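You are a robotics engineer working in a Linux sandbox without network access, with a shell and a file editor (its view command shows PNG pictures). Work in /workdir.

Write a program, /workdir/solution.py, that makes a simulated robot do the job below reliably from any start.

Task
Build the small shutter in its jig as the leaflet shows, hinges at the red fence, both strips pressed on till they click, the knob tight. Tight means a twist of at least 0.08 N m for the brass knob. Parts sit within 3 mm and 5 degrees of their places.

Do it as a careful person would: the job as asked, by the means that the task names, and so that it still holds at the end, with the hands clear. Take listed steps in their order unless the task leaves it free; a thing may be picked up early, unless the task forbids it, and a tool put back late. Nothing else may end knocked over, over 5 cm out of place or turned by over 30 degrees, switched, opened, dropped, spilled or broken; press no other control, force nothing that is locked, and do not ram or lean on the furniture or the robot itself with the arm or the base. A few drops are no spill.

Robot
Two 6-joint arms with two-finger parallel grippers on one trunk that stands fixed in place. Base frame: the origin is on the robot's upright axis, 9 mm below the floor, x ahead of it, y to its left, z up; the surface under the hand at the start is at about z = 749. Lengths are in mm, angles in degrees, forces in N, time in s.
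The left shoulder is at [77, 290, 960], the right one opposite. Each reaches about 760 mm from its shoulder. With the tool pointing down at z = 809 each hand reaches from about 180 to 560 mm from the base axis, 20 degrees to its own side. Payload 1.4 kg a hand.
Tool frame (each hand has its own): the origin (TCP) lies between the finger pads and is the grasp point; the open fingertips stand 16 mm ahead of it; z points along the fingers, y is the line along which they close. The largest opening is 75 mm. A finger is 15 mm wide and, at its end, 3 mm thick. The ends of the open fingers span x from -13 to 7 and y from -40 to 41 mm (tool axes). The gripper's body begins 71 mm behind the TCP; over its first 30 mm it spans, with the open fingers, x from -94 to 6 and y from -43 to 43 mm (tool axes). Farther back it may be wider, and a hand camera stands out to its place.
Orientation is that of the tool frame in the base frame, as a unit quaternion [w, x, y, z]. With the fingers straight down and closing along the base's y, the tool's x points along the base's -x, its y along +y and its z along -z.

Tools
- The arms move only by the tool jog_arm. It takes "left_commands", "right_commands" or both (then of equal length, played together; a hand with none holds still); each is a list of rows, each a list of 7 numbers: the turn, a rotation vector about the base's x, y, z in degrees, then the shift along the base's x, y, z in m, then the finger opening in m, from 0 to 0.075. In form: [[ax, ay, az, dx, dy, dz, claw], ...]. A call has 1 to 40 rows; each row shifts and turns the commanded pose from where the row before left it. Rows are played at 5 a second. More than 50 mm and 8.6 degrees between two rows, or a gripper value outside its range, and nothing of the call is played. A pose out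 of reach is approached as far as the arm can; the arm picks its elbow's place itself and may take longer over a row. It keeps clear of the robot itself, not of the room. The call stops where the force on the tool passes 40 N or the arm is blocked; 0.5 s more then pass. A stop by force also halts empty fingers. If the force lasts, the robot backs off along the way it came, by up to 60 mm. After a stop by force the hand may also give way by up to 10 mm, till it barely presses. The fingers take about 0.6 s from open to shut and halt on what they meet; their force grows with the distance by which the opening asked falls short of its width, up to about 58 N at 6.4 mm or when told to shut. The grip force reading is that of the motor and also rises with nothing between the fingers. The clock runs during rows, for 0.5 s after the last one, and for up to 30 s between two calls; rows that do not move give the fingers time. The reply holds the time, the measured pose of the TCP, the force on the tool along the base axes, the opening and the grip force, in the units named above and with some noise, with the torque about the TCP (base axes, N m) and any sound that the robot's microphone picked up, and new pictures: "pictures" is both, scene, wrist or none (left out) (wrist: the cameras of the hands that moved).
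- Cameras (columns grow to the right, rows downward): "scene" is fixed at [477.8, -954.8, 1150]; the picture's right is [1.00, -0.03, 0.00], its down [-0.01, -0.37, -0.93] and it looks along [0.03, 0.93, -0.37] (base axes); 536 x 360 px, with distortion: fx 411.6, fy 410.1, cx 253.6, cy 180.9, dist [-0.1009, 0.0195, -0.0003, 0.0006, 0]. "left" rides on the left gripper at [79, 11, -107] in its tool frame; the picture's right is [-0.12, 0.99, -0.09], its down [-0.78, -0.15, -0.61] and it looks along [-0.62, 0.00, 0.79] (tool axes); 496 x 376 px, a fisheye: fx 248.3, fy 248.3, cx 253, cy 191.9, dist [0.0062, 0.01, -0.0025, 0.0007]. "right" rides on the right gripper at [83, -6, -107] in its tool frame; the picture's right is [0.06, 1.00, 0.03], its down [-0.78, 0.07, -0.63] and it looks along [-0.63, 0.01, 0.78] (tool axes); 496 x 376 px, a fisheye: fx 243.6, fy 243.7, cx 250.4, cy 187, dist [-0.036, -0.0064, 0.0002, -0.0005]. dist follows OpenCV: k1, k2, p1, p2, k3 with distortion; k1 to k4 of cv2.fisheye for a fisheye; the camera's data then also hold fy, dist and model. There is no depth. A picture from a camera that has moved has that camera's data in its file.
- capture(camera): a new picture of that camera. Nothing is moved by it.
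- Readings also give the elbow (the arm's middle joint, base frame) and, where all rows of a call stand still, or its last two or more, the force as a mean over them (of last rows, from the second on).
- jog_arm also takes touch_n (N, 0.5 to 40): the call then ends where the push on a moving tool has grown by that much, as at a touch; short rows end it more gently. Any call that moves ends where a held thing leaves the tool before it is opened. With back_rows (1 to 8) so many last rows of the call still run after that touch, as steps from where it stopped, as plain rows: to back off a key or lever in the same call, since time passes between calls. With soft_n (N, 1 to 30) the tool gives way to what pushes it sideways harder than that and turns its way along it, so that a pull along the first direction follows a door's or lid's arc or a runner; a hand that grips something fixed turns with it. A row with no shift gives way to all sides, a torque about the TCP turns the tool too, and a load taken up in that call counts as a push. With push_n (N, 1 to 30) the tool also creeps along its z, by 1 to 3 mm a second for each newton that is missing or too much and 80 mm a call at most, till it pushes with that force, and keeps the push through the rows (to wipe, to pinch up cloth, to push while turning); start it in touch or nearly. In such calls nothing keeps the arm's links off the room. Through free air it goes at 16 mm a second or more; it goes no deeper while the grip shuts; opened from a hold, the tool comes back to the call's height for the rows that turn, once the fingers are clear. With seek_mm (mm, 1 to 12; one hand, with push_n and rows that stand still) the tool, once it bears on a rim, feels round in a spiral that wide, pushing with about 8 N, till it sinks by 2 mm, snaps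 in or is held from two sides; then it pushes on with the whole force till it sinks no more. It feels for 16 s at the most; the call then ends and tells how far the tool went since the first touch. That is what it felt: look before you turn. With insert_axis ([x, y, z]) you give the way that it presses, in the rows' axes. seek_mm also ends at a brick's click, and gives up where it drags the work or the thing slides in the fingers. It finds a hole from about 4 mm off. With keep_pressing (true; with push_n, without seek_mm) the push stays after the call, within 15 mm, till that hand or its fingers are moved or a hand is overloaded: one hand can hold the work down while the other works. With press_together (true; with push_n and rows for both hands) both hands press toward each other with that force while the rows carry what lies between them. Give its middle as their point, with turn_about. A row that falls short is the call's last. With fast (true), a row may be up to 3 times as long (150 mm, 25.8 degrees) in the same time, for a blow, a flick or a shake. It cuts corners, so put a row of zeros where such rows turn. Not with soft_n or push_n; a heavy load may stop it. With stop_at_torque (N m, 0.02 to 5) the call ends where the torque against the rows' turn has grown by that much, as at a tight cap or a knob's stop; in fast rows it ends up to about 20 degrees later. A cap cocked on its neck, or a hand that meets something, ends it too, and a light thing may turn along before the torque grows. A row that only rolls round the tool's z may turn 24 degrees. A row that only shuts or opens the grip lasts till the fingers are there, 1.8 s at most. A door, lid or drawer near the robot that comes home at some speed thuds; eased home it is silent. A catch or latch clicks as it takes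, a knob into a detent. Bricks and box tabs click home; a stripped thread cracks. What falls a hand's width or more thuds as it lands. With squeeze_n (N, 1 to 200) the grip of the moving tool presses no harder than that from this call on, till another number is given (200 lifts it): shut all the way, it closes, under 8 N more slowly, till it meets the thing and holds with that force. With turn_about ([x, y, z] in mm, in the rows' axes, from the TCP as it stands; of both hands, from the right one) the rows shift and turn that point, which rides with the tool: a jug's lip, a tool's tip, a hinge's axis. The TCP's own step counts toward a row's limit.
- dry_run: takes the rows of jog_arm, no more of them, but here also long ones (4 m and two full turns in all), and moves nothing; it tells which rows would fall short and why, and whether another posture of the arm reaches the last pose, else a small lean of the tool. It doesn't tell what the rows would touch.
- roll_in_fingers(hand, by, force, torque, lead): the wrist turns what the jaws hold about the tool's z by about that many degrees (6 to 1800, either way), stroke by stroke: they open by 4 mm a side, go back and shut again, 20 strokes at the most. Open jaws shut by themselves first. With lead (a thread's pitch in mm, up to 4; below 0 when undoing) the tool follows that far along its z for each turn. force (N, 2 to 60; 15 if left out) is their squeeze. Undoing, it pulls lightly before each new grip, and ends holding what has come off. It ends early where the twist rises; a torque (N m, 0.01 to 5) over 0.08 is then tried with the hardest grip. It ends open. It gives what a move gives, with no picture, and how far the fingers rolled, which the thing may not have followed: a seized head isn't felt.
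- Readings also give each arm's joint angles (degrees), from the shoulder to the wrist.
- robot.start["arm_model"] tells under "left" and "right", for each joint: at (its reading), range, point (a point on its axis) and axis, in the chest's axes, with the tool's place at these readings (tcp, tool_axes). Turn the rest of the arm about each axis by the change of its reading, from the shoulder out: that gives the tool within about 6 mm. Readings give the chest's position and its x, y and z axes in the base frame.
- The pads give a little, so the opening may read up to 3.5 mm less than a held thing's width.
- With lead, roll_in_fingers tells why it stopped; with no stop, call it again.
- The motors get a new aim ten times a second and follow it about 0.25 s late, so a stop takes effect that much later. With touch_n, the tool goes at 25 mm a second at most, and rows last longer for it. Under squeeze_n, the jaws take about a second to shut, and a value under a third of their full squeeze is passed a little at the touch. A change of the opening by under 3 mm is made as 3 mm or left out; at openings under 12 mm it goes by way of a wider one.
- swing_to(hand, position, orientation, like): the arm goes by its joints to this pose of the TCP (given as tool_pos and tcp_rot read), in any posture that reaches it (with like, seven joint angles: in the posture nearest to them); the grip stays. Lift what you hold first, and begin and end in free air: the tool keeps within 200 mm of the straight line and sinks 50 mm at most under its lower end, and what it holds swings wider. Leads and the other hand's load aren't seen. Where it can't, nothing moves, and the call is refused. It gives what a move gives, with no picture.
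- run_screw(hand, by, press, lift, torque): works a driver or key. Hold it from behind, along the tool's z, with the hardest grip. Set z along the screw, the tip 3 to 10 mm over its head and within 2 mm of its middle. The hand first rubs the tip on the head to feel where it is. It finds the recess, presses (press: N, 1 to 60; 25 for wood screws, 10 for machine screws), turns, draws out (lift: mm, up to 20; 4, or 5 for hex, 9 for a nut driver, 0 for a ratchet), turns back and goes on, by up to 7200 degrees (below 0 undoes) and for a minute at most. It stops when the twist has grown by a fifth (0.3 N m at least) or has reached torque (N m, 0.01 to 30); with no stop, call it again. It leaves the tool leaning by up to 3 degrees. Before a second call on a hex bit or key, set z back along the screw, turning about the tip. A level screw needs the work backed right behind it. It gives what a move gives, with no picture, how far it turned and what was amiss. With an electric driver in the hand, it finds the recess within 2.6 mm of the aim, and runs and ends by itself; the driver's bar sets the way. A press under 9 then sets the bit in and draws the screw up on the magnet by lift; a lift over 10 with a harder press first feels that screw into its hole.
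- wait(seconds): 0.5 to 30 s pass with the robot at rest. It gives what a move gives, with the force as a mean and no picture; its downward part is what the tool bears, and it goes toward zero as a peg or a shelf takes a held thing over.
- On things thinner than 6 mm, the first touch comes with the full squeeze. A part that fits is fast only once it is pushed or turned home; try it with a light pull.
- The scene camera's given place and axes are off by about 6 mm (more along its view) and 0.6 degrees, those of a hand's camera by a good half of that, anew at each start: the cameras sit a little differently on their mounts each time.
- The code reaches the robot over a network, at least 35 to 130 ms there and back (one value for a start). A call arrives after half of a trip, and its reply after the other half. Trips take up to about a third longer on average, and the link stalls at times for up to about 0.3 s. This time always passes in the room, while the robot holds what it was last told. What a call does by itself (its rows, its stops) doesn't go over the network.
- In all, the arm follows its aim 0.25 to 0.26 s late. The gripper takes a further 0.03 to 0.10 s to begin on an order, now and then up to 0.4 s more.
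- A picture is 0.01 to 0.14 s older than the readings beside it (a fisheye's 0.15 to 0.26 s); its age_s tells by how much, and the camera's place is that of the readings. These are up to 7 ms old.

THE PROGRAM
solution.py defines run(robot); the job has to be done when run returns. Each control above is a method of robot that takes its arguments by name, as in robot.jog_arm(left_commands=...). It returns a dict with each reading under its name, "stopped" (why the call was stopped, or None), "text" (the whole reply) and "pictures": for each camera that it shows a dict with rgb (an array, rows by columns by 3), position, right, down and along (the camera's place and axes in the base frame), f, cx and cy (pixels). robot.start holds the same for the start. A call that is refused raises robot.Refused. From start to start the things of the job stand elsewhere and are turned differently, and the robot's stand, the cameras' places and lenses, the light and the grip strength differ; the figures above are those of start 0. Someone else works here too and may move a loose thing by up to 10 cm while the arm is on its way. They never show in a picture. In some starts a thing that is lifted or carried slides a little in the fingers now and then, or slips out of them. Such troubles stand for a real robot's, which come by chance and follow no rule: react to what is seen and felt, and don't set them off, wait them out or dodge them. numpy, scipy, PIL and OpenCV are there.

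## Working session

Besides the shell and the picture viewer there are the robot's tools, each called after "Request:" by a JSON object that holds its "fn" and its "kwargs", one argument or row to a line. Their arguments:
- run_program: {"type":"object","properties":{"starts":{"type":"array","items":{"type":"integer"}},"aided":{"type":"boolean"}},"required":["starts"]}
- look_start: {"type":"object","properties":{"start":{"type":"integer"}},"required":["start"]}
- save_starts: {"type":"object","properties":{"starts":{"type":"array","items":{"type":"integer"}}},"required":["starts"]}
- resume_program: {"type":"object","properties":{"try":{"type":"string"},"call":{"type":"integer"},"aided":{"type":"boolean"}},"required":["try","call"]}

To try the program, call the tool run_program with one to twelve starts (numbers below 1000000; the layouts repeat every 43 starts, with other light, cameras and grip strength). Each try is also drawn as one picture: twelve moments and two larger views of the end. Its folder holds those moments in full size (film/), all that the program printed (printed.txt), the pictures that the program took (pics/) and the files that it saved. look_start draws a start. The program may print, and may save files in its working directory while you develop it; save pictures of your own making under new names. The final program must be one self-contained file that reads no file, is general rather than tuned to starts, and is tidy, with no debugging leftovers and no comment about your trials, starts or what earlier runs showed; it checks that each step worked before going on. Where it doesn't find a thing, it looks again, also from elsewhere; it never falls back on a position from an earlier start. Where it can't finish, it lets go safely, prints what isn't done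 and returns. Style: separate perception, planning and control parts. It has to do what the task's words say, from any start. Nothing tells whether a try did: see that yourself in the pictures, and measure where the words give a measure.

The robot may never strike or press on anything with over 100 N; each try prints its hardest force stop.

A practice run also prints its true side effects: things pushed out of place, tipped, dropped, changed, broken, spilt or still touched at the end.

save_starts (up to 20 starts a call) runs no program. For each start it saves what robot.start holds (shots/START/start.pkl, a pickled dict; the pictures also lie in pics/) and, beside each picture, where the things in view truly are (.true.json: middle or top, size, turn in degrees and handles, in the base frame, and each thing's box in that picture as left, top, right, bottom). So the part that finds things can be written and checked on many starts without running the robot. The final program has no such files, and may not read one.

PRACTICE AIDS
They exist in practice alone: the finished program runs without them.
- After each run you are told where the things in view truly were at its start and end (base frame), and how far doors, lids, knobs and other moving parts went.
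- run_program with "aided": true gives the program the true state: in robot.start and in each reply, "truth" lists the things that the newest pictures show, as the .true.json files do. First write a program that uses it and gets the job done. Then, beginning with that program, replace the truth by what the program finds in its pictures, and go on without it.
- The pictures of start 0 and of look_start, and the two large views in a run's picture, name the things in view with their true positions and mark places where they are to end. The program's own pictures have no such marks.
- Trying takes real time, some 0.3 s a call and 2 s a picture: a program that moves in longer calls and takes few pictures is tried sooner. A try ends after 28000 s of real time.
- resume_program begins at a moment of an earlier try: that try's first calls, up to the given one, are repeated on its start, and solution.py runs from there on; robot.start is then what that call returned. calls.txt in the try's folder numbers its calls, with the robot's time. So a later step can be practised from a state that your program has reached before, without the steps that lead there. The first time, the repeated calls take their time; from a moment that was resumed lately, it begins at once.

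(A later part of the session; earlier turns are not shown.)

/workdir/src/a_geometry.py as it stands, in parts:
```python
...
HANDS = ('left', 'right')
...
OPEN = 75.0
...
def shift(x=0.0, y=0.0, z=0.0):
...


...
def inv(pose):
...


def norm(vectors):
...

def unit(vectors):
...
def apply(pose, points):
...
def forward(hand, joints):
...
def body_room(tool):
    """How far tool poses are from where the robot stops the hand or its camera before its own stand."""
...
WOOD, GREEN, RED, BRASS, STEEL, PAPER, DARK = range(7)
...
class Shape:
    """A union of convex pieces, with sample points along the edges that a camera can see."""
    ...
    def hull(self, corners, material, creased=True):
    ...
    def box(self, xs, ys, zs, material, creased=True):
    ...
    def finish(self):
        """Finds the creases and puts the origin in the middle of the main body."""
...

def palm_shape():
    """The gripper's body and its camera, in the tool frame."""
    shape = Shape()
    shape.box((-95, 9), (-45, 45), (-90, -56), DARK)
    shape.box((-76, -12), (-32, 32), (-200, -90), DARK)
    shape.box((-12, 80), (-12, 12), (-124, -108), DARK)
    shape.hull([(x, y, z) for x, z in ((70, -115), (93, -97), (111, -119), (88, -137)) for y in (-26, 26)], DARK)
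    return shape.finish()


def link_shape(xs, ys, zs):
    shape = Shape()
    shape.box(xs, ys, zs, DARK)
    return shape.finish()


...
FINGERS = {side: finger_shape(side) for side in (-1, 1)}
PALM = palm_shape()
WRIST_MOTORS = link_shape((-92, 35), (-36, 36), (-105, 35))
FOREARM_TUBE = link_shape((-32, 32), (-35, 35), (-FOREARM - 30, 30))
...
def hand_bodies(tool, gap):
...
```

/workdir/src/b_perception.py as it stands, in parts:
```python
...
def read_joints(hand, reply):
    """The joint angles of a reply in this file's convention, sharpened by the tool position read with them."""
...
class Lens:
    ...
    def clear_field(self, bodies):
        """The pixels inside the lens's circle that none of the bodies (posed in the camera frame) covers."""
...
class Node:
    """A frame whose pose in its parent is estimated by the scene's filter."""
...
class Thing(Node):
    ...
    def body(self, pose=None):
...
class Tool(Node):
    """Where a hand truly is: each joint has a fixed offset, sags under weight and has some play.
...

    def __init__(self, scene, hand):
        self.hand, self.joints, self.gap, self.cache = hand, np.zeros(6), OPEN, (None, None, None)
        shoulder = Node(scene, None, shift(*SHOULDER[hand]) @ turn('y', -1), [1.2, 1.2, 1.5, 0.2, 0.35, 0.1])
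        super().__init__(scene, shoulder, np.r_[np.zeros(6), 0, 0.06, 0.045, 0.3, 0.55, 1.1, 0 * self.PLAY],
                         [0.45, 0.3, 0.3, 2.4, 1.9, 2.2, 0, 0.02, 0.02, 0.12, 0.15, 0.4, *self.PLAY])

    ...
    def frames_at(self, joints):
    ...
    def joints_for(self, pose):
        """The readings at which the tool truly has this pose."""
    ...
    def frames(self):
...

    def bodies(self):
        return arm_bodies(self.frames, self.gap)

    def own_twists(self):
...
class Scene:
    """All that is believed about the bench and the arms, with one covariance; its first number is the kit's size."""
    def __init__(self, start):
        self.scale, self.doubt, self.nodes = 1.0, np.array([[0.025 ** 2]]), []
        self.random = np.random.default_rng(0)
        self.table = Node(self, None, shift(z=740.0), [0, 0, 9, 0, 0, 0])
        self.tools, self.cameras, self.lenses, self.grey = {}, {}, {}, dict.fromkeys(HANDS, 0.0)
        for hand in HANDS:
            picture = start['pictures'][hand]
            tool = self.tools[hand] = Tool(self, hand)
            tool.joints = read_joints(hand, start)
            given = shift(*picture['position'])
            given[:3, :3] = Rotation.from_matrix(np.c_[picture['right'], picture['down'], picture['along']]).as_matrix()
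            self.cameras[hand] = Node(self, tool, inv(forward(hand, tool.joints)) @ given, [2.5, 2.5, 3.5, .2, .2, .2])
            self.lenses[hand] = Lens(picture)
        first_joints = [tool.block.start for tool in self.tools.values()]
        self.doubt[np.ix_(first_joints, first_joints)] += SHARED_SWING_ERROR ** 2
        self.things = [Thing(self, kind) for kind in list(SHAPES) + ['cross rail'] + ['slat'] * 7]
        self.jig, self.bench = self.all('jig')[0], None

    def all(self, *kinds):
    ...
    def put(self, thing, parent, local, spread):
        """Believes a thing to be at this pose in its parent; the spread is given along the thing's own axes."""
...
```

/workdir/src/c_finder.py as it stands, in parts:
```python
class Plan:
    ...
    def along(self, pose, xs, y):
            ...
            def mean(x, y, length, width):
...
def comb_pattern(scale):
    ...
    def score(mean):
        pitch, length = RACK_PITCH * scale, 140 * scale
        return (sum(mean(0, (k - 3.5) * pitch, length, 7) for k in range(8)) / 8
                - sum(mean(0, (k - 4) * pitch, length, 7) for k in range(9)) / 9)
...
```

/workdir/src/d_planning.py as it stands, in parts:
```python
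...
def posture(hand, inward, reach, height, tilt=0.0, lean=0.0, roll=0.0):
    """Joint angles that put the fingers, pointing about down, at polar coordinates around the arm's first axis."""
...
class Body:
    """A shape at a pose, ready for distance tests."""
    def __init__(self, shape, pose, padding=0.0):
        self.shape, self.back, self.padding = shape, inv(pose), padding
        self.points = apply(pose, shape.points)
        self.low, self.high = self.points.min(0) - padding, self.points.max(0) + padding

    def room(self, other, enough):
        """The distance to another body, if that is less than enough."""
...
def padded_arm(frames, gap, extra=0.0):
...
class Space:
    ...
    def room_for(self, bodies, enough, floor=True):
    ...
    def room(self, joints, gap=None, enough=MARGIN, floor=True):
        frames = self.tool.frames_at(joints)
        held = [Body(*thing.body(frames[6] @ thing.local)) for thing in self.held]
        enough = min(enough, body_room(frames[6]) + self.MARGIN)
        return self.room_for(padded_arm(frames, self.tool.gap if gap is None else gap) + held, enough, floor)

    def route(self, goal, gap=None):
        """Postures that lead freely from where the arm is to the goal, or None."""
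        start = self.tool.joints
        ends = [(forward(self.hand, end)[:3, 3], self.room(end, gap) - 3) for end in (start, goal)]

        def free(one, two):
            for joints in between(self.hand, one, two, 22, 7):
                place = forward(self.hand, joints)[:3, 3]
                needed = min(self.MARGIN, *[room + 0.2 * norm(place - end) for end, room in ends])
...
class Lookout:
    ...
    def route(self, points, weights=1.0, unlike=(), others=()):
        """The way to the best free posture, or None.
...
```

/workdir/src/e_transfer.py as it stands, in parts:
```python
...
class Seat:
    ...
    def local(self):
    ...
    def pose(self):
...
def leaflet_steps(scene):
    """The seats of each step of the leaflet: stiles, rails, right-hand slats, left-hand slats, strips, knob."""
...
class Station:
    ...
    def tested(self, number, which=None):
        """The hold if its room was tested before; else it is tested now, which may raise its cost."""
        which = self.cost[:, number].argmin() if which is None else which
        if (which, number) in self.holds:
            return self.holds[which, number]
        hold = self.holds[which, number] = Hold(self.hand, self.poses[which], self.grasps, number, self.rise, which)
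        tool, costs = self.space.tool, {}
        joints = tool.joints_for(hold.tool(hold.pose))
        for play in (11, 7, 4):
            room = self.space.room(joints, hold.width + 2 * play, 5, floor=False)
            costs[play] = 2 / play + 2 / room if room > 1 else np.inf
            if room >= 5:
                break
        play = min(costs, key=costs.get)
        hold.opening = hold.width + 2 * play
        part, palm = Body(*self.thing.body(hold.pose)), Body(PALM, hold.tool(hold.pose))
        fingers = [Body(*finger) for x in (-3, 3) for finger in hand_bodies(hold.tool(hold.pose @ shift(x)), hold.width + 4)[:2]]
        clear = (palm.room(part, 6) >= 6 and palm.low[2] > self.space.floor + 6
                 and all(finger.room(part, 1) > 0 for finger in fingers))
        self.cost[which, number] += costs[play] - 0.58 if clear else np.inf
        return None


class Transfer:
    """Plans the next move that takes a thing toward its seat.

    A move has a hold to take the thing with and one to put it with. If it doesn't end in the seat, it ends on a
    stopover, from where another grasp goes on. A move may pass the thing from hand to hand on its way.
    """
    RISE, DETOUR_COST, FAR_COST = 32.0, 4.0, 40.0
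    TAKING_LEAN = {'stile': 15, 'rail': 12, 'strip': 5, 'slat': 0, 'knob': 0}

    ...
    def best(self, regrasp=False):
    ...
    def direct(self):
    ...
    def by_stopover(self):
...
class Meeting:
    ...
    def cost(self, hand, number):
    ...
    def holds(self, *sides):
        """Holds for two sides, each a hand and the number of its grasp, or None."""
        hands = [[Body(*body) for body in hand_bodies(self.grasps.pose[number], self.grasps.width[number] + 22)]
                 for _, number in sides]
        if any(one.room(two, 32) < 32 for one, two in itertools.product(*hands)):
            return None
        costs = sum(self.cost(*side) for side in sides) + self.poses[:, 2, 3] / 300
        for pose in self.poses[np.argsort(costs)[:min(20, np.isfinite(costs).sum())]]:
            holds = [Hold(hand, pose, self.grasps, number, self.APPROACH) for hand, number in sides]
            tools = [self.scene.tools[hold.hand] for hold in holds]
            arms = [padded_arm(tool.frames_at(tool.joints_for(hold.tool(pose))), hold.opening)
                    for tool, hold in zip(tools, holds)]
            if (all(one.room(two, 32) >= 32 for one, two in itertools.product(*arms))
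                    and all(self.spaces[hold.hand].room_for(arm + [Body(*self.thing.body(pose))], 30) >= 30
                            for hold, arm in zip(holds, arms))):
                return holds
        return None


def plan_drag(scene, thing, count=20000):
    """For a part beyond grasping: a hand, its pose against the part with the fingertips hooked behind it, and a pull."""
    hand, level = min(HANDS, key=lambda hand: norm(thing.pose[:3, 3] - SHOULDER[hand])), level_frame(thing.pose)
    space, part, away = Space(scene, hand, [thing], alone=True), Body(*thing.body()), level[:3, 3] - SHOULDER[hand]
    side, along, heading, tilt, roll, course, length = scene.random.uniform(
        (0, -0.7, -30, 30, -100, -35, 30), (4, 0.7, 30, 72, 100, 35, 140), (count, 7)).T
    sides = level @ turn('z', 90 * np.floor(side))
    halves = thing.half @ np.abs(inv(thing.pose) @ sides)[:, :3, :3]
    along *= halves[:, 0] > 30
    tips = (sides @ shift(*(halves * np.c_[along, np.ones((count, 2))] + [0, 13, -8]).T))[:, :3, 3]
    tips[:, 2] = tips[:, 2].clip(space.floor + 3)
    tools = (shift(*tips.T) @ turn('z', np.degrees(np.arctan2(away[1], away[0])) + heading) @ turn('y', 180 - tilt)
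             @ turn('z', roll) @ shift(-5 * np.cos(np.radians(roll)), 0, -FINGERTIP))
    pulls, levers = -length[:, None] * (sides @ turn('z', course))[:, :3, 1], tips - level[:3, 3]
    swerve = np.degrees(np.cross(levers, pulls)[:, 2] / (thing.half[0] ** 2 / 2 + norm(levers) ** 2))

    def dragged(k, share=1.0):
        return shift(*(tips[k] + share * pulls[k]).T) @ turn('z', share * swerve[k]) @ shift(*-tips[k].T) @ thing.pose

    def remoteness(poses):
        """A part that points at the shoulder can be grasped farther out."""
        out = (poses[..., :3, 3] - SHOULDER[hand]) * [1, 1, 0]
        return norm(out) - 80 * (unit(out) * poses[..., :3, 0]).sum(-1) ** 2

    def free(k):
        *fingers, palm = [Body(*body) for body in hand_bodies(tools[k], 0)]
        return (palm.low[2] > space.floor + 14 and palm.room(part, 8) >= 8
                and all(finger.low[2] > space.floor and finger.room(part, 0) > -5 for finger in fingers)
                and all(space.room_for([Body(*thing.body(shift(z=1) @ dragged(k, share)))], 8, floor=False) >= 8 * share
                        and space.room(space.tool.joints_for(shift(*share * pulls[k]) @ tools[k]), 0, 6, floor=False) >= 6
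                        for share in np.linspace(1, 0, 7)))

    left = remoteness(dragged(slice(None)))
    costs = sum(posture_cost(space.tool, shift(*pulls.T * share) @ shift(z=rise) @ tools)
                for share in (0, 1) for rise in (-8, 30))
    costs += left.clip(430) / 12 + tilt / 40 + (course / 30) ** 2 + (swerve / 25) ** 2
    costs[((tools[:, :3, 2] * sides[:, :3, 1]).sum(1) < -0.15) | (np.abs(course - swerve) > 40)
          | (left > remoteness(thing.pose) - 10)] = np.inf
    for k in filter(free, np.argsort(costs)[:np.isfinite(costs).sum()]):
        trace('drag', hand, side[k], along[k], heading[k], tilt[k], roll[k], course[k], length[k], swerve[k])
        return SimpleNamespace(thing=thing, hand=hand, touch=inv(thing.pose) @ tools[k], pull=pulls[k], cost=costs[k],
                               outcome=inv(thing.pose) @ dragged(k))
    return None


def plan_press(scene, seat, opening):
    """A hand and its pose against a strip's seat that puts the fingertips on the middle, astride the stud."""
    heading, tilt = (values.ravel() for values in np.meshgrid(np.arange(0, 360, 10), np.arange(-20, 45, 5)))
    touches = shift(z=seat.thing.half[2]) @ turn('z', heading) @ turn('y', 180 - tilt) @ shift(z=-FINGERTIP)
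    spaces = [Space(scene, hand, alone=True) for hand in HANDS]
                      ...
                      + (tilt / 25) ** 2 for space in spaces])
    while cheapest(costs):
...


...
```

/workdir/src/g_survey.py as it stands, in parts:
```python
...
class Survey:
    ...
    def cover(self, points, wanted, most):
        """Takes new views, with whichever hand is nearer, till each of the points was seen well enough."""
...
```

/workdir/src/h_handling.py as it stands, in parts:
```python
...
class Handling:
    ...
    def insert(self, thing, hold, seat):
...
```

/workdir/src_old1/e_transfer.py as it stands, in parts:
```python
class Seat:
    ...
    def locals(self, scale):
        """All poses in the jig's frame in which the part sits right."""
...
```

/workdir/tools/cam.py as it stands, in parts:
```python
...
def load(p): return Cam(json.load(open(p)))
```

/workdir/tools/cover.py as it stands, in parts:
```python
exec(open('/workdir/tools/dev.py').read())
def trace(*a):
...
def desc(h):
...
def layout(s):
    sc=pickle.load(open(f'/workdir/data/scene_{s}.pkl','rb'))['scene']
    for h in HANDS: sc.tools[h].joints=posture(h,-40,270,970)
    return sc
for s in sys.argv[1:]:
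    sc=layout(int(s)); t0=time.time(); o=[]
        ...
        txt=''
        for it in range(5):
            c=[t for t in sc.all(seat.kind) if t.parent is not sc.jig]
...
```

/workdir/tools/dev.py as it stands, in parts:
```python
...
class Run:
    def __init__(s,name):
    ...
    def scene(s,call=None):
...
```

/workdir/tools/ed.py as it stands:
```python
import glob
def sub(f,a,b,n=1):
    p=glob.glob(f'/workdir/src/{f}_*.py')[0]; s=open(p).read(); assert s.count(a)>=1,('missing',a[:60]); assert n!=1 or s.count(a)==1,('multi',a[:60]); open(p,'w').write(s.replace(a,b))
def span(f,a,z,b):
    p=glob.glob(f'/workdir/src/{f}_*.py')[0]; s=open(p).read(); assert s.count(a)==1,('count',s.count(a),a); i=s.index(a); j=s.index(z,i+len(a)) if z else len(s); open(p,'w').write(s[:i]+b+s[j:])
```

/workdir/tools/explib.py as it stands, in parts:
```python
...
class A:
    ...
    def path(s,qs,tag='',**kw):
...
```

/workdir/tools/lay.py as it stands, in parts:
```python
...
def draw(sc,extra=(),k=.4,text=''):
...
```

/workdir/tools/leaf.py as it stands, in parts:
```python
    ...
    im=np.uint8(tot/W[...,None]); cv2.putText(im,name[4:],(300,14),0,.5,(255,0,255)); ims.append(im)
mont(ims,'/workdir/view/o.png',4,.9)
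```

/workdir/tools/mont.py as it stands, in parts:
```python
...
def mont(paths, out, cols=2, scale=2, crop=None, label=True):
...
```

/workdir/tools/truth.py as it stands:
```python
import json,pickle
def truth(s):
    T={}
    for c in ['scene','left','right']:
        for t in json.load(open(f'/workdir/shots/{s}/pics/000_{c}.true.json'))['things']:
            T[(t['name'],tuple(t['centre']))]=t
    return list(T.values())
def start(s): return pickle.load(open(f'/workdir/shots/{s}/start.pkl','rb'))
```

```bash
cd /workdir && cat > /tmp/k.py <<'E'
exec(open('/workdir/tools/dev.py').read())
def layout(s):
    sc=pickle.load(open(f'/workdir/data/scene_{s}.pkl','rb'))['scene']
    for h in HANDS: sc.tools[h].joints=posture(h,-40,270,970)
    return sc
sc=layout(11); k=sc.all('knob')[0]; T=Transfer(sc,k,leaflet_steps(sc)[-1][0]); st=T.takes[0]
for n in np.flatnonzero(np.isfinite(st.cost[0])):
    tool=k.pose@T.grasps.pose[n]; j=st.space.tool.joints_for(tool); c=st.cost[0,n]; st.tested(n)
    print(T.grasps.tilt[n],j,round(c,1),round(st.cost[0,n],1),round(st.space.room(j,45,15,floor=False),1),round(Body(PALM,tool).low[2]-st.space.floor,1))
m=T.by_stopover(); print(m and m.cost)
import inspect
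src=open('src/e_transfer.py').read(); f=src[src.index('def plan_drag'):src.index('def plan_press')].replace("    for k in filter(free","    return locals()\n    for k in filter(free"); exec(f)
sc=layout(27); t=sc.all('rail')[0]; sc.all('rail')[1].found=False; L=SimpleNamespace(**plan_drag(sc,t)); ok=np.isfinite(L.costs); print(np.bincount(L.side[ok].astype(int)))
for s in range(4):
  for k in [k for k in np.argsort(L.costs)[:ok.sum()] if int(L.side[k])==s][:4]:
    *fingers, palm = [Body(*body) for body in hand_bodies(L.tools[k], 0)]
    print(s,np.round([L.along[k],L.heading[k],L.tilt[k],L.roll[k],L.course[k],L.length[k],L.swerve[k]],1),round(palm.low[2]-L.space.floor),[(round(f.low[2]-L.space.floor),round(f.room(L.part,0))) for f in fingers],[round(L.space.room_for([Body(*t.body(shift(z=1)@L.dragged(k,x)))],8,floor=False)) for x in (0,.5,1)],[round(L.space.room(L.space.tool.joints_for(shift(*x*L.pulls[k])@L.tools[k]),0,8,floor=False)) for x in (0,.5,1)])
E
python3 /tmp/k.py
```

```text
51 [-19.4   82.59  29.57  17.07  13.3   12.98] 28.5 inf -7.0 16.7
52 [-19.27  79.42  36.4   12.42  13.58  12.84] 7.8 inf -8.5 15.2
51 [-20.78  80.09  34.91  13.29   6.45   7.21] 8.4 inf -7.0 16.7
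52 [-20.72  77.5   40.55   9.24   6.58   7.14] 6.7 inf -8.4 15.2
51 [-22.2   79.5   36.15  12.4   -0.48   1.56] 7.7 inf -6.9 16.7
52 [-22.21  77.02  41.58   8.45  -0.5    1.57] 6.4 inf -8.0 15.2
51 [-23.61  80.46  34.05  13.98  -7.4   -4.1 ] 11.5 inf -6.7 16.7
52 [-23.69  77.8   39.85   9.85  -7.57  -4.02] 6.8 inf -6.1 15.2
52 [-25.12  80.16  34.71  13.8  -14.52  -9.77] 9.2 10.3 1.3 15.2
22.625430170194964
[   0  580 1681    1]
1 [  0.  -11.4  63.2  67.2  21.1 139.1 -18.5] 0 [(3, 0), (6, 0)] [8, 1, 8] [-9, -12, -8]
1 [  0.   -5.   56.9 -78.6  17.  134.7 -14.6] 8 [(7, -1), (4, -4)] [8, 6, 8] [-6, -11, -1]
1 [  0.   -7.3  57.4 -91.8  10.2 133.   -8.8] 6 [(7, -2), (5, -6)] [8, 8, 8] [-13, -12, 8]
1 [  0.  -12.3  69.5  84.5  19.7 139.  -17.4] -10 [(4, 0), (7, 0)] [8, 2, 8] [-9, -18, -20]
2 [ -0.1  -6.7  67.9  54.   -8.  139.   17.2] -20 [(3, -7), (6, -3)] [8, -5, -7] [-11, -13, -16]
2 [ -0.1  13.1  67.9 -35.6  -5.6 136.4  21. ] -36 [(6, -2), (4, -5)] [8, -6, -7] [-12, -11, -16]
2 [ -0.2  25.6  66.7 -32.3  -0.3 136.9  22. ] -35 [(6, -2), (5, -5)] [8, -6, -7] [-11, -9, -9]
2 [ -0.1 -28.2  61.3  49.6  -5.7 130.8  19.6] -7 [(4, -3), (6, 0)] [8, -6, -7] [8, 4, -13]
3 [ -0.   10.4  43.6 -25.8 -26.1  84.6  13.8] 26 [(6, 0), (6, 0)] [8, 8, -3] [-6, -6, 8]
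```

```bash
cd /workdir && cat > /tmp/k.py <<'E'
exec(open('/workdir/tools/dev.py').read())
from truth import start
M=[]
for s in range(0,46):
    sc=Scene(start(s)); M+=[np.r_[sc.cameras[h].local[:3,3],sc.cameras[h].local[:3,2]] for h in HANDS]
M=np.array(M); print(M.mean(0),M.std(0),M.min(0),M.max(0))
def layout(s):
    sc=pickle.load(open(f'/workdir/data/scene_{s}.pkl','rb'))['scene']
    for h in HANDS: sc.tools[h].joints=posture(h,-40,270,970)
    return sc
src=open('src/e_transfer.py').read(); f=src[src.index('def plan_drag'):src.index('def plan_press')].replace("    for k in filter(free","    return locals()\n    for k in filter(free"); exec(f)
sc=layout(27); t=sc.all('rail')[0]; sc.all('rail')[1].found=False
for seat in leaflet_steps(sc)[0]: sc.put(sc.all(seat.kind)[0],sc.jig,seat.local,np.zeros(6))
L=SimpleNamespace(**plan_drag(sc,t,60000)); ok=np.isfinite(L.costs); out=[]
for k in np.flatnonzero(ok):
    *fingers, palm = [Body(*body) for body in hand_bodies(L.tools[k], 0)]
    if palm.low[2]-L.space.floor<14: continue
    a=[round(L.space.room_for([Body(*t.body(shift(z=1)@L.dragged(k,x)))],8,floor=False)) for x in (.3,.6,1)];b=[round(L.space.room(L.space.tool.joints_for(shift(*x*L.pulls[k])@L.tools[k]),0,8,floor=False)) for x in (0,.5,1)]
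    out.append((-min(a+b),int(L.side[k]),np.round([L.along[k],L.heading[k],L.tilt[k],L.roll[k],L.course[k],L.length[k],L.swerve[k],L.left[k]],1).tolist(),[(round(f.low[2]-L.space.floor),round(f.room(L.part,0))) for f in fingers],a,b))
for o in sorted(out)[:12]: print(*o)
print(len(out),L.remoteness(t.pose))
E
python3 /tmp/k.py
```

```text
[  82.63   -1.04 -107.88   -0.61   -0.      0.79] [3.01 8.71 1.96 0.04 0.07 0.03] [  75.65  -14.99 -111.92   -0.68   -0.13    0.73] [  88.22   13.86 -103.85   -0.53    0.13    0.84]
-8 2 [-0.6, -18.5, 44.0, 90.2, -20.8, 31.5, 12.8, 645.3] [(5, -3), (7, 0)] [8, 8, 8] [8, 8, 8]
-7 2 [-0.5, -7.9, 47.4, 56.2, -22.9, 37.0, 14.9, 638.8] [(4, -2), (6, 0)] [8, 8, 7] [8, 8, 8]
-6 2 [-0.7, -14.4, 49.1, 47.9, -4.6, 36.2, 14.1, 642.4] [(4, -2), (6, 0)] [8, 8, 6] [8, 8, 8]
-6 2 [-0.6, -6.8, 39.7, 92.8, -6.9, 35.7, 14.0, 641.9] [(5, -2), (7, 0)] [8, 8, 6] [6, 6, 8]
-5 2 [-0.6, -23.0, 50.8, 81.6, 15.8, 30.3, 9.4, 648.7] [(4, -3), (7, 0)] [8, 8, 5] [8, 8, 8]
-3 2 [-0.7, -6.8, 52.7, 75.2, -10.0, 43.2, 17.2, 634.9] [(4, -2), (6, 0)] [8, 8, 3] [5, 6, 8]
-3 2 [-0.7, 8.4, 51.1, -70.9, 13.6, 35.0, 11.4, 645.0] [(6, 0), (4, -3)] [8, 8, 3] [6, 8, 7]
-2 2 [-0.7, -11.0, 44.2, 51.2, 28.6, 36.6, 9.3, 648.3] [(4, -1), (6, 0)] [8, 8, 2] [8, 8, 8]
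-2 2 [-0.5, -18.7, 53.1, 59.6, -5.9, 37.4, 14.0, 637.5] [(4, -3), (6, 0)] [8, 8, 2] [8, 8, 8]
-2 2 [-0.5, -17.7, 49.9, 78.5, -15.4, 39.5, 15.1, 634.2] [(4, -2), (7, 0)] [8, 8, 2] [4, 7, 8]
-1 2 [-0.5, 10.7, 43.1, -67.8, 31.6, 33.7, 6.3, 648.8] [(6, 0), (4, -1)] [8, 8, 1] [8, 8, 8]
-1 2 [-0.4, -11.1, 47.3, 60.2, -2.8, 30.8, 9.6, 641.9] [(4, -2), (6, 0)] [8, 8, 1] [7, 4, 8]
883 673.0540425799979
```

```bash
cd /workdir && grep -n "PALM\|hand_bodies\|arm_bodies\|padded_arm" src/*.py | cut -c1-170
```

```text
src/a_geometry.py:366:PALM = palm_shape()
src/a_geometry.py:372:def hand_bodies(tool, gap):
src/a_geometry.py:373:    return [(FINGERS[side], tool @ shift(y=side * gap / 2)) for side in (-1, 1)] + [(PALM, tool)]
src/a_geometry.py:376:def arm_bodies(frames, gap):
src/a_geometry.py:378:    return hand_bodies(frames[6], gap) + [(WRIST_MOTORS, frames[4]), (FOREARM_TUBE, frames[3])]
src/b_perception.py:171:        return arm_bodies(self.frames, self.gap)
src/d_planning.py:47:def padded_arm(frames, gap, extra=0.0):
src/d_planning.py:48:    return [Body(*body, padding + extra) for body, padding in zip(arm_bodies(frames, gap), (0, 0, 4, 10, 10))]
src/d_planning.py:65:            self.bodies += padded_arm(other.frames, other.gap, 20)
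src/d_planning.py:78:        return self.room_for(padded_arm(frames, self.tool.gap if gap is None else gap) + held, enough, floor)
src/d_planning.py:129:        field = scene.lenses[hand].clear_field(hand_bodies(inv(mount), OPEN))
src/d_planning.py:149:            space.bodies += padded_arm(other.frames_at(joints), other.gap, 20)
src/e_transfer.py:172:        part, palm = Body(*self.thing.body(hold.pose)), Body(PALM, hold.tool(hold.pose))
src/e_transfer.py:173:        fingers = [Body(*finger) for x in (-3, 3) for finger in hand_bodies(hold.tool(hold.pose @ shift(x)), hold.width + 4)[:2]]
src/e_transfer.py:330:        hands = [[Body(*body) for body in hand_bodies(self.grasps.pose[number], self.grasps.width[number] + 22)]
src/e_transfer.py:338:            arms = [padded_arm(tool.frames_at(tool.joints_for(hold.tool(pose))), hold.opening)
src/e_transfer.py:372:        *fingers, palm = [Body(*body) for body in hand_bodies(tools[k], 0)]
```

```bash
cd /workdir && cat > /tmp/e.py <<'E'
import sys; sys.path.insert(0,'tools')
from ed import *
span('a','def palm_shape','def link_shape','''def palm_shape(camera):
    """The gripper's body and its camera, which has the given pose, in the tool frame."""
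    shape = Shape()
    shape.box((-95, 9), (-45, 45), (-90, -56), DARK)
    shape.box((-76, -12), (-32, 32), (-200, -90), DARK)
    shape.box((-12, 80), (-12, 12), (-124, -108), DARK)
    shape.hull(apply(camera, list(itertools.product((-14, 14), (-14, 14), (-28, 0)))), DARK)
    return shape.finish()


''')
sub('a','PALM = palm_shape()\n','')
span('a','\n\ndef hand_bodies',None,'')
sub('b','''    def __init__(self, scene, hand):
        self.hand, self.joints, self.gap, self.cache = hand, np.zeros(6), OPEN, (None, None, None)
''','''    def __init__(self, scene, hand, joints, palm):
        self.hand, self.joints, self.palm, self.gap, self.cache = hand, joints, palm, OPEN, (None, None, None)
''')
sub('b','''    def bodies(self):
        return arm_bodies(self.frames, self.gap)
''','''    def hand_bodies(self, pose, gap):
        return [(FINGERS[side], pose @ shift(y=side * gap / 2)) for side in (-1, 1)] + [(self.palm, pose)]

    def arm_bodies(self, frames, gap):
        """The shapes and poses of the hand and of the links behind it."""
        return self.hand_bodies(frames[6], gap) + [(WRIST_MOTORS, frames[4]), (FOREARM_TUBE, frames[3])]

    def bodies(self):
        return self.arm_bodies(self.frames, self.gap)
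''')
span('b',"            tool = self.tools[hand] = Tool(self, hand)","            self.lenses[hand] = Lens",'''            joints, given = read_joints(hand, start), shift(*picture['position'])
            given[:3, :3] = Rotation.from_matrix(np.c_[picture['right'], picture['down'], picture['along']]).as_matrix()
            mount = inv(forward(hand, joints)) @ given
            self.tools[hand] = Tool(self, hand, joints, palm_shape(mount))
            self.cameras[hand] = Node(self, self.tools[hand], mount, [2.5, 2.5, 3.5, 0.2, 0.2, 0.2])
''')
sub('d','''def padded_arm(frames, gap, extra=0.0):
    return [Body(*body, padding + extra) for body, padding in zip(arm_bodies(frames, gap), (0, 0, 4, 10, 10))]''','''def padded_arm(tool, joints, gap, extra=0.0):
    bodies = tool.arm_bodies(tool.frames_at(joints), gap)
    return [Body(*body, padding + extra) for body, padding in zip(bodies, (0, 0, 4, 10, 10))]''')
sub('d','padded_arm(other.frames, other.gap, 20)','padded_arm(other, other.joints, other.gap, 20)')
span('d','        frames = self.tool.frames_at(joints)\n        held','    def route(self, goal','''        arm = padded_arm(self.tool, joints, self.tool.gap if gap is None else gap)
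        held = [Body(*thing.body(arm[2].pose @ thing.local)) for thing in self.held]
        return self.room_for(arm + held, min(enough, body_room(arm[2].pose) + self.MARGIN), floor)

''')
sub('d','self.shape, self.back, self.padding = shape, inv(pose), padding','self.shape, self.pose, self.back, self.padding = shape, pose, inv(pose), padding')
sub('d','clear_field(hand_bodies(','clear_field(scene.tools[hand].hand_bodies(')
sub('d','padded_arm(other.frames_at(joints), other.gap, 20)','padded_arm(other, joints, other.gap, 20)')
span('e',"        play = min(costs, key=costs.get)\n","class Transfer",'''        play = min(costs, key=costs.get)
        hold.opening = hold.width + 2 * play
        if self.thing.kind == 'knob' and room > -5:
            costs[play] = min(costs[play], 15 - room)
        part, palm = Body(*self.thing.body(hold.pose)), Body(tool.palm, hold.tool(hold.pose))
        fingers = [Body(*finger) for x in (-3, 3)
                   for finger in tool.hand_bodies(hold.tool(hold.pose @ shift(x)), hold.width + 4)[:2]]
        clear = (palm.room(part, 6) >= 6 and palm.low[2] > self.space.floor + 8
                 and all(finger.room(part, 1) > 0 for finger in fingers))
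        self.cost[which, number] += costs[play] - 0.58 if clear else np.inf
        return None


''')
span('e',"        hands = [[Body(*body) for body in hand_bodies","        if any(one.room",'''        tools, grasps = [self.scene.tools[hand] for hand, _ in sides], self.grasps
        hands = [[Body(*body) for body in tool.hand_bodies(grasps.pose[number], grasps.width[number] + 22)]
                 for tool, (_, number) in zip(tools, sides)]
''')
span('e',"            tools = [self.scene.tools[hold.hand] for hold in holds]","            if (all(one.room",'''            arms = [padded_arm(tool, tool.joints_for(hold.tool(pose)), hold.opening) for tool, hold in zip(tools, holds)]
''')
sub('e','in hand_bodies(tools[k], 0)','in space.tool.hand_bodies(tools[k], 0)')
sub('e','count=20000):\n    """For a part','count=50000):\n    """For a part')
sub('e',"""course, length = scene.random.uniform(
        (0, -0.7, -30, 30, -100, -35, 30), (4, 0.7, 30, 72, 100, 35, 140), (count, 7)).T
""","""course = scene.random.uniform(
        (0, -0.7, -30, 30, -100, -35), (4, 0.7, 30, 68, 100, 35), (count, 6)).T
    length = np.geomspace(25, 140, count)
""")
E
python3 /tmp/e.py; cat >> tools/dev.py <<'E'
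def layout(s):
    sc=pickle.load(open(f'/workdir/data/scene_{s}.pkl','rb'))['scene']
    for h in HANDS: sc.tools[h].joints=posture(h,-40,270,970); sc.tools[h].palm=palm_shape(sc.cameras[h].local)
    return sc
E
python3 - <<'E'
s=open('/workdir/tools/cover.py').read(); i=s.index('def layout'); j=s.index('for s in sys.argv'); s=s[:i]+s[j:]
s=s.replace("o=[]\n","o=[]\n    k=sc.all('knob')[0]; T=Transfer(sc,k,leaflet_steps(sc)[-1][0]); m=k.found and not T.direct() and T.by_stopover()\n    if m: sc.put(k,sc.table,inv(sc.table.pose)@m.put.pose,np.zeros(6)); print('knob first',desc(m.take),round(m.cost),end=' ')\n",1).replace('range(5)','range(8)')
open('/workdir/tools/cover.py','w').write(s)
E
(python3 tools/cover.py 11 15 17 2 13 & python3 tools/cover.py 27 12 21; wait)
```

```text
knob first l+52/-2 34 11 r+10/+23:7>l, r+10/+0:15>l+44/+23:9 | l, l+38/+14:7 | l+20/+11:5lllllll | r+44/+23:10, r | l 5s
knob first r+44/-4 26 ('drag', 'left') [  2.9  -0.7   8.4  49.1 -70.9  13.6  25.3   8.3]
27 r, r | l~, D25 NONE | rl~l~l~l~l+30/+11:6l+30/+11:5l+30/+11:5 | r, r | r 15s
knob first l+52/-2 10 12 r+10/+0:8>l+30/+24:5, r+10/+0:24>r+0/+0:5 | l+44/+49:12>r, l | l~l~l~l+20/+11:5llll | r+44/+24:11, r+30/+24:5 | r 9s
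knob first r+20/-2 6 ('drag', 'left') [  2.4  -0.3  23.8  51.8 -78.6   0.2  59.2  16. ]
15 r, r+38/+0:16>r | l~, D59 l+44/+82:19>l | r+30/+22:6l~l~l~l~l~l+30/+11:5l+30/+11:5 | r, r | r 22s
knob first l+44/-5 9 21 r+38/+23:53>l+0/+0:9>l, l+38/+23:9 | l+38/+14:5, l+30/+14:8 | l~l+20/+11:6llllll | r+10/+46:10>l+44/+46:7, r | l 6s
('drag', 'left') [ 2.4 -0.7 -5.4 52.3 84.6 15.3 91.  30.2]
17 l+30/+0:5, r-10/+0:6>r | l, D90 l+44/+70:10>l | llllllll | r, r | r 5s
knob first l+51/-3 10 2 r+38/+24:8>l, r+38/+24:21>l+38/+24:9 | l, l | l-20/-23:6l-20/-23:5l-20/-38:7l-10/+23:6llll | r+38/+117:16>l+44/+48:9, r+38/+24:7 | l 7s
knob first l+50/-5 11 13 l+30/+0:5, r+30/+0:11>l+38/+23:7 | l, l+30/+15:6 | llllllll | r+30/+78:11>l+38/+47:6, r+38/+23:7 | l 5s
```

```bash
cd /workdir && cat > /tmp/e.py <<'E'
import sys; sys.path.insert(0,'tools')
from ed import *
sub('e','''hooked behind it, and a pull."""''','''hooked behind it, and a pull.

    The part swerves as it is pulled off its middle, and more so if it has to pivot about something in its way.
    """''')
sub('e',"""course = scene.random.uniform(
        (0, -0.7, -30, 30, -100, -35), (4, 0.7, 30, 68, 100, 35), (count, 6)).T
""","""course, pivoting = scene.random.uniform(
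        (0, -0.7, -30, 30, -100, -35, -1.3), (4, 0.7, 30, 68, 100, 35, 1.3), (count, 7)).T
""")
sub('e',"+ norm(levers) ** 2))\n","+ norm(levers) ** 2)) * (1 + pivoting.clip(0))\n")
sub('e',"+ (swerve / 25) ** 2\n","+ (swerve / 25) ** 2 + 8 * pivoting.clip(0) ** 0.3\n")
sub('e',"80 * (unit(out) * poses[..., :3, 0]).sum(-1) ** 2","80 * np.abs((unit(out) * poses[..., :3, 0]).sum(-1))")
E
python3 /tmp/e.py; (python3 tools/cover.py 15 17  & python3 tools/cover.py 27 ; wait); python3 tools/build.py
```

```text
knob first r+44/-4 26 ('drag', 'left') [  2.5  -0.6  -0.9  53.  -59.4 -21.4  26.3  10.8]
27 r, r | l~, D26 NONE | rl~l~l~l~l+30/+11:6l+30/+11:5l+30/+11:5 | r, r | r 15s
knob first r+20/-2 6 ('drag', 'left') [  2.1  -0.5  16.   49.1 -94.9   8.5  78.7  24.3]
15 r, r+38/+0:16>r | l~, D78 l+44/+14:11 | r+30/+22:6l~l~l~l~l~l+30/+11:5l+30/+11:5 | r, r | r 23s
('drag', 'left') [  2.3  -0.6  16.5  51.3 -86.  -12.2  53.7  22.3]
17 l+30/+0:5, r-10/+0:6>r | l, D53 l+44/+80:11>l | llllllll | r, r | r 5s
2519 lines
```

```bash
cd /workdir && cat > /tmp/k.py <<'E'
exec(open('/workdir/tools/dev.py').read()); _l=layout
exec(open('/workdir/tools/lay.py').read()); layout=_l
sc=layout(27); t=sc.all('rail')[0]; S=leaflet_steps(sc)
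for seat in S[0]: sc.put(sc.all(seat.kind)[0],sc.jig,seat.local,np.zeros(6))
sc.put(sc.all('rail')[1],sc.jig,S[1][0].local,np.zeros(6)); ex=[t.body()]
for i in range(6):
    d=plan_drag(sc,t)
    if not d: break
    t.local=t.local@d.outcome; ex.append(t.body()); print(d.pull,d.cost,[Transfer(sc,t,s).best() is not None for s in S[1]])
mont([draw(sc,ex,.8)[100:450,200:900]],'/workdir/view/o.png',1,1)
E
rm -f view/o.png; python3 /tmp/k.py
```

```text
[-25.12  20.42  -0.  ] 56.17207327888887 [False, False]
```

View /workdir/view/o.png

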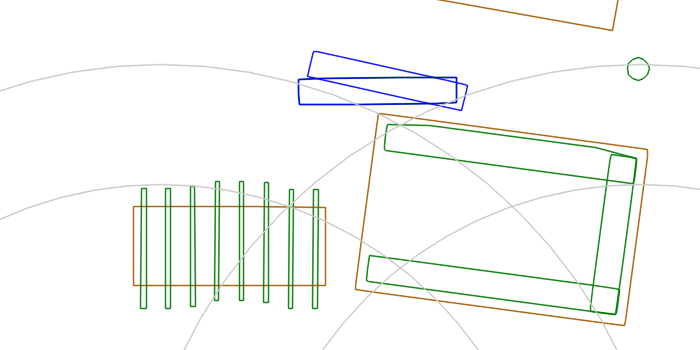

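```bash
cd /workdir && cat >> /tmp/k.py <<'E'
src=open('src/e_transfer.py').read(); f=src[src.index('def plan_drag'):src.index('def plan_press')].replace("    for k in filter(free","    return locals()\n    for k in filter(free"); exec(f)
L=SimpleNamespace(**plan_drag(sc,t)); ok=np.isfinite(L.costs); out=[]
for k in np.flatnonzero(ok):
    *fingers, palm = [Body(*body) for body in L.space.tool.hand_bodies(L.tools[k], 0)]
    if palm.low[2]-L.space.floor<14: continue
    a=[round(L.space.room_for([Body(*t.body(shift(z=1)@L.dragged(k,x)))],8,floor=False)) for x in (0,.3,.6,1)];b=[round(L.space.room(L.space.tool.joints_for(shift(*x*L.pulls[k])@L.tools[k]),0,8,floor=False)) for x in (0,.5,1)]
    out.append((-min(a+b),int(L.side[k]),np.round([L.along[k],L.heading[k],L.tilt[k],L.roll[k],L.course[k],L.length[k],L.swerve[k],L.left[k],L.pivoting[k]],1).tolist(),[(round(f.low[2]-L.space.floor),round(f.room(L.part,0))) for f in fingers],a,b))
for o in sorted(out)[:6]: print(*o)
print(ok.sum(),len(out),L.remoteness(t.pose))
E
python3 /tmp/k.py
```

```text
[-25.12  20.42  -0.  ] 56.17207327888887 [False, False]
-6 2 [-0.7, 13.4, 41.6, 53.6, -19.0, 27.3, 15.6, 600.0, 0.4] [(5, 0), (6, 0)] [8, 8, 8, 6] [8, 8, 8]
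-6 2 [-0.6, -24.4, 47.3, 37.3, -17.2, 27.0, 16.1, 599.7, 0.5] [(5, 0), (6, 0)] [8, 8, 7, 6] [8, 8, 8]
-6 2 [-0.6, 11.3, 41.3, 62.4, -8.8, 33.4, 26.8, 595.7, 1.0] [(4, -1), (6, 0)] [8, 8, 8, 6] [8, 8, 8]
-5 2 [-0.7, -4.5, 44.0, 55.4, 0.9, 25.5, 16.1, 604.2, 0.7] [(4, -1), (6, 0)] [8, 8, 8, 5] [8, 8, 8]
-4 2 [-0.6, 14.3, 41.4, -85.2, -24.6, 26.0, 14.2, 599.5, 0.3] [(7, 0), (5, -1)] [8, 8, 7, 4] [8, 8, 8]
-3 2 [-0.7, -6.3, 43.3, -64.9, -19.5, 31.1, 16.2, 596.5, 0.3] [(6, 0), (4, -1)] [8, 8, 7, 3] [8, 8, 8]
6757 1705 626.000405666392
```

```bash
cd /workdir && cat > /tmp/e.py <<'E'
import sys; sys.path.insert(0,'tools')
from ed import *
sub('e',"    def free(k):","    def free(k, margin):")
sub('e',"""8, floor=False) >= 8 * share
""","""8, floor=False)
                        >= margin * share - 1
""")
span('e',"    for k in filter(free, np.argsort","    return None\n\n\ndef plan_press",'''    for margin, k in itertools.product((9, 1), np.argsort(costs)[:np.isfinite(costs).sum()]):
        if free(k, margin):
            trace('drag', hand, side[k], along[k], heading[k], tilt[k], roll[k], course[k], length[k], swerve[k])
            return SimpleNamespace(thing=thing, hand=hand, touch=inv(thing.pose) @ tools[k], pull=pulls[k], cost=costs[k],
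                                   outcome=inv(thing.pose) @ dragged(k))
''')
E
python3 /tmp/e.py; python3 tools/cover.py 27 ; python3 tools/build.py
```

```text
knob first r+44/-4 26 ('drag', 'left') [  2.5  -0.6  -0.9  53.  -59.4 -21.4  26.3  10.8]
('drag', 'left') [  2.8  -0.7  15.2  42.7 -86.5 -19.7  28.3  11.6]
27 r, r | l~, D26 D28 l+44/+30:11 | rl~l~l~l~l+30/+11:6l+30/+11:5l+30/+11:5 | r, r | r 16s
2521 lines
```

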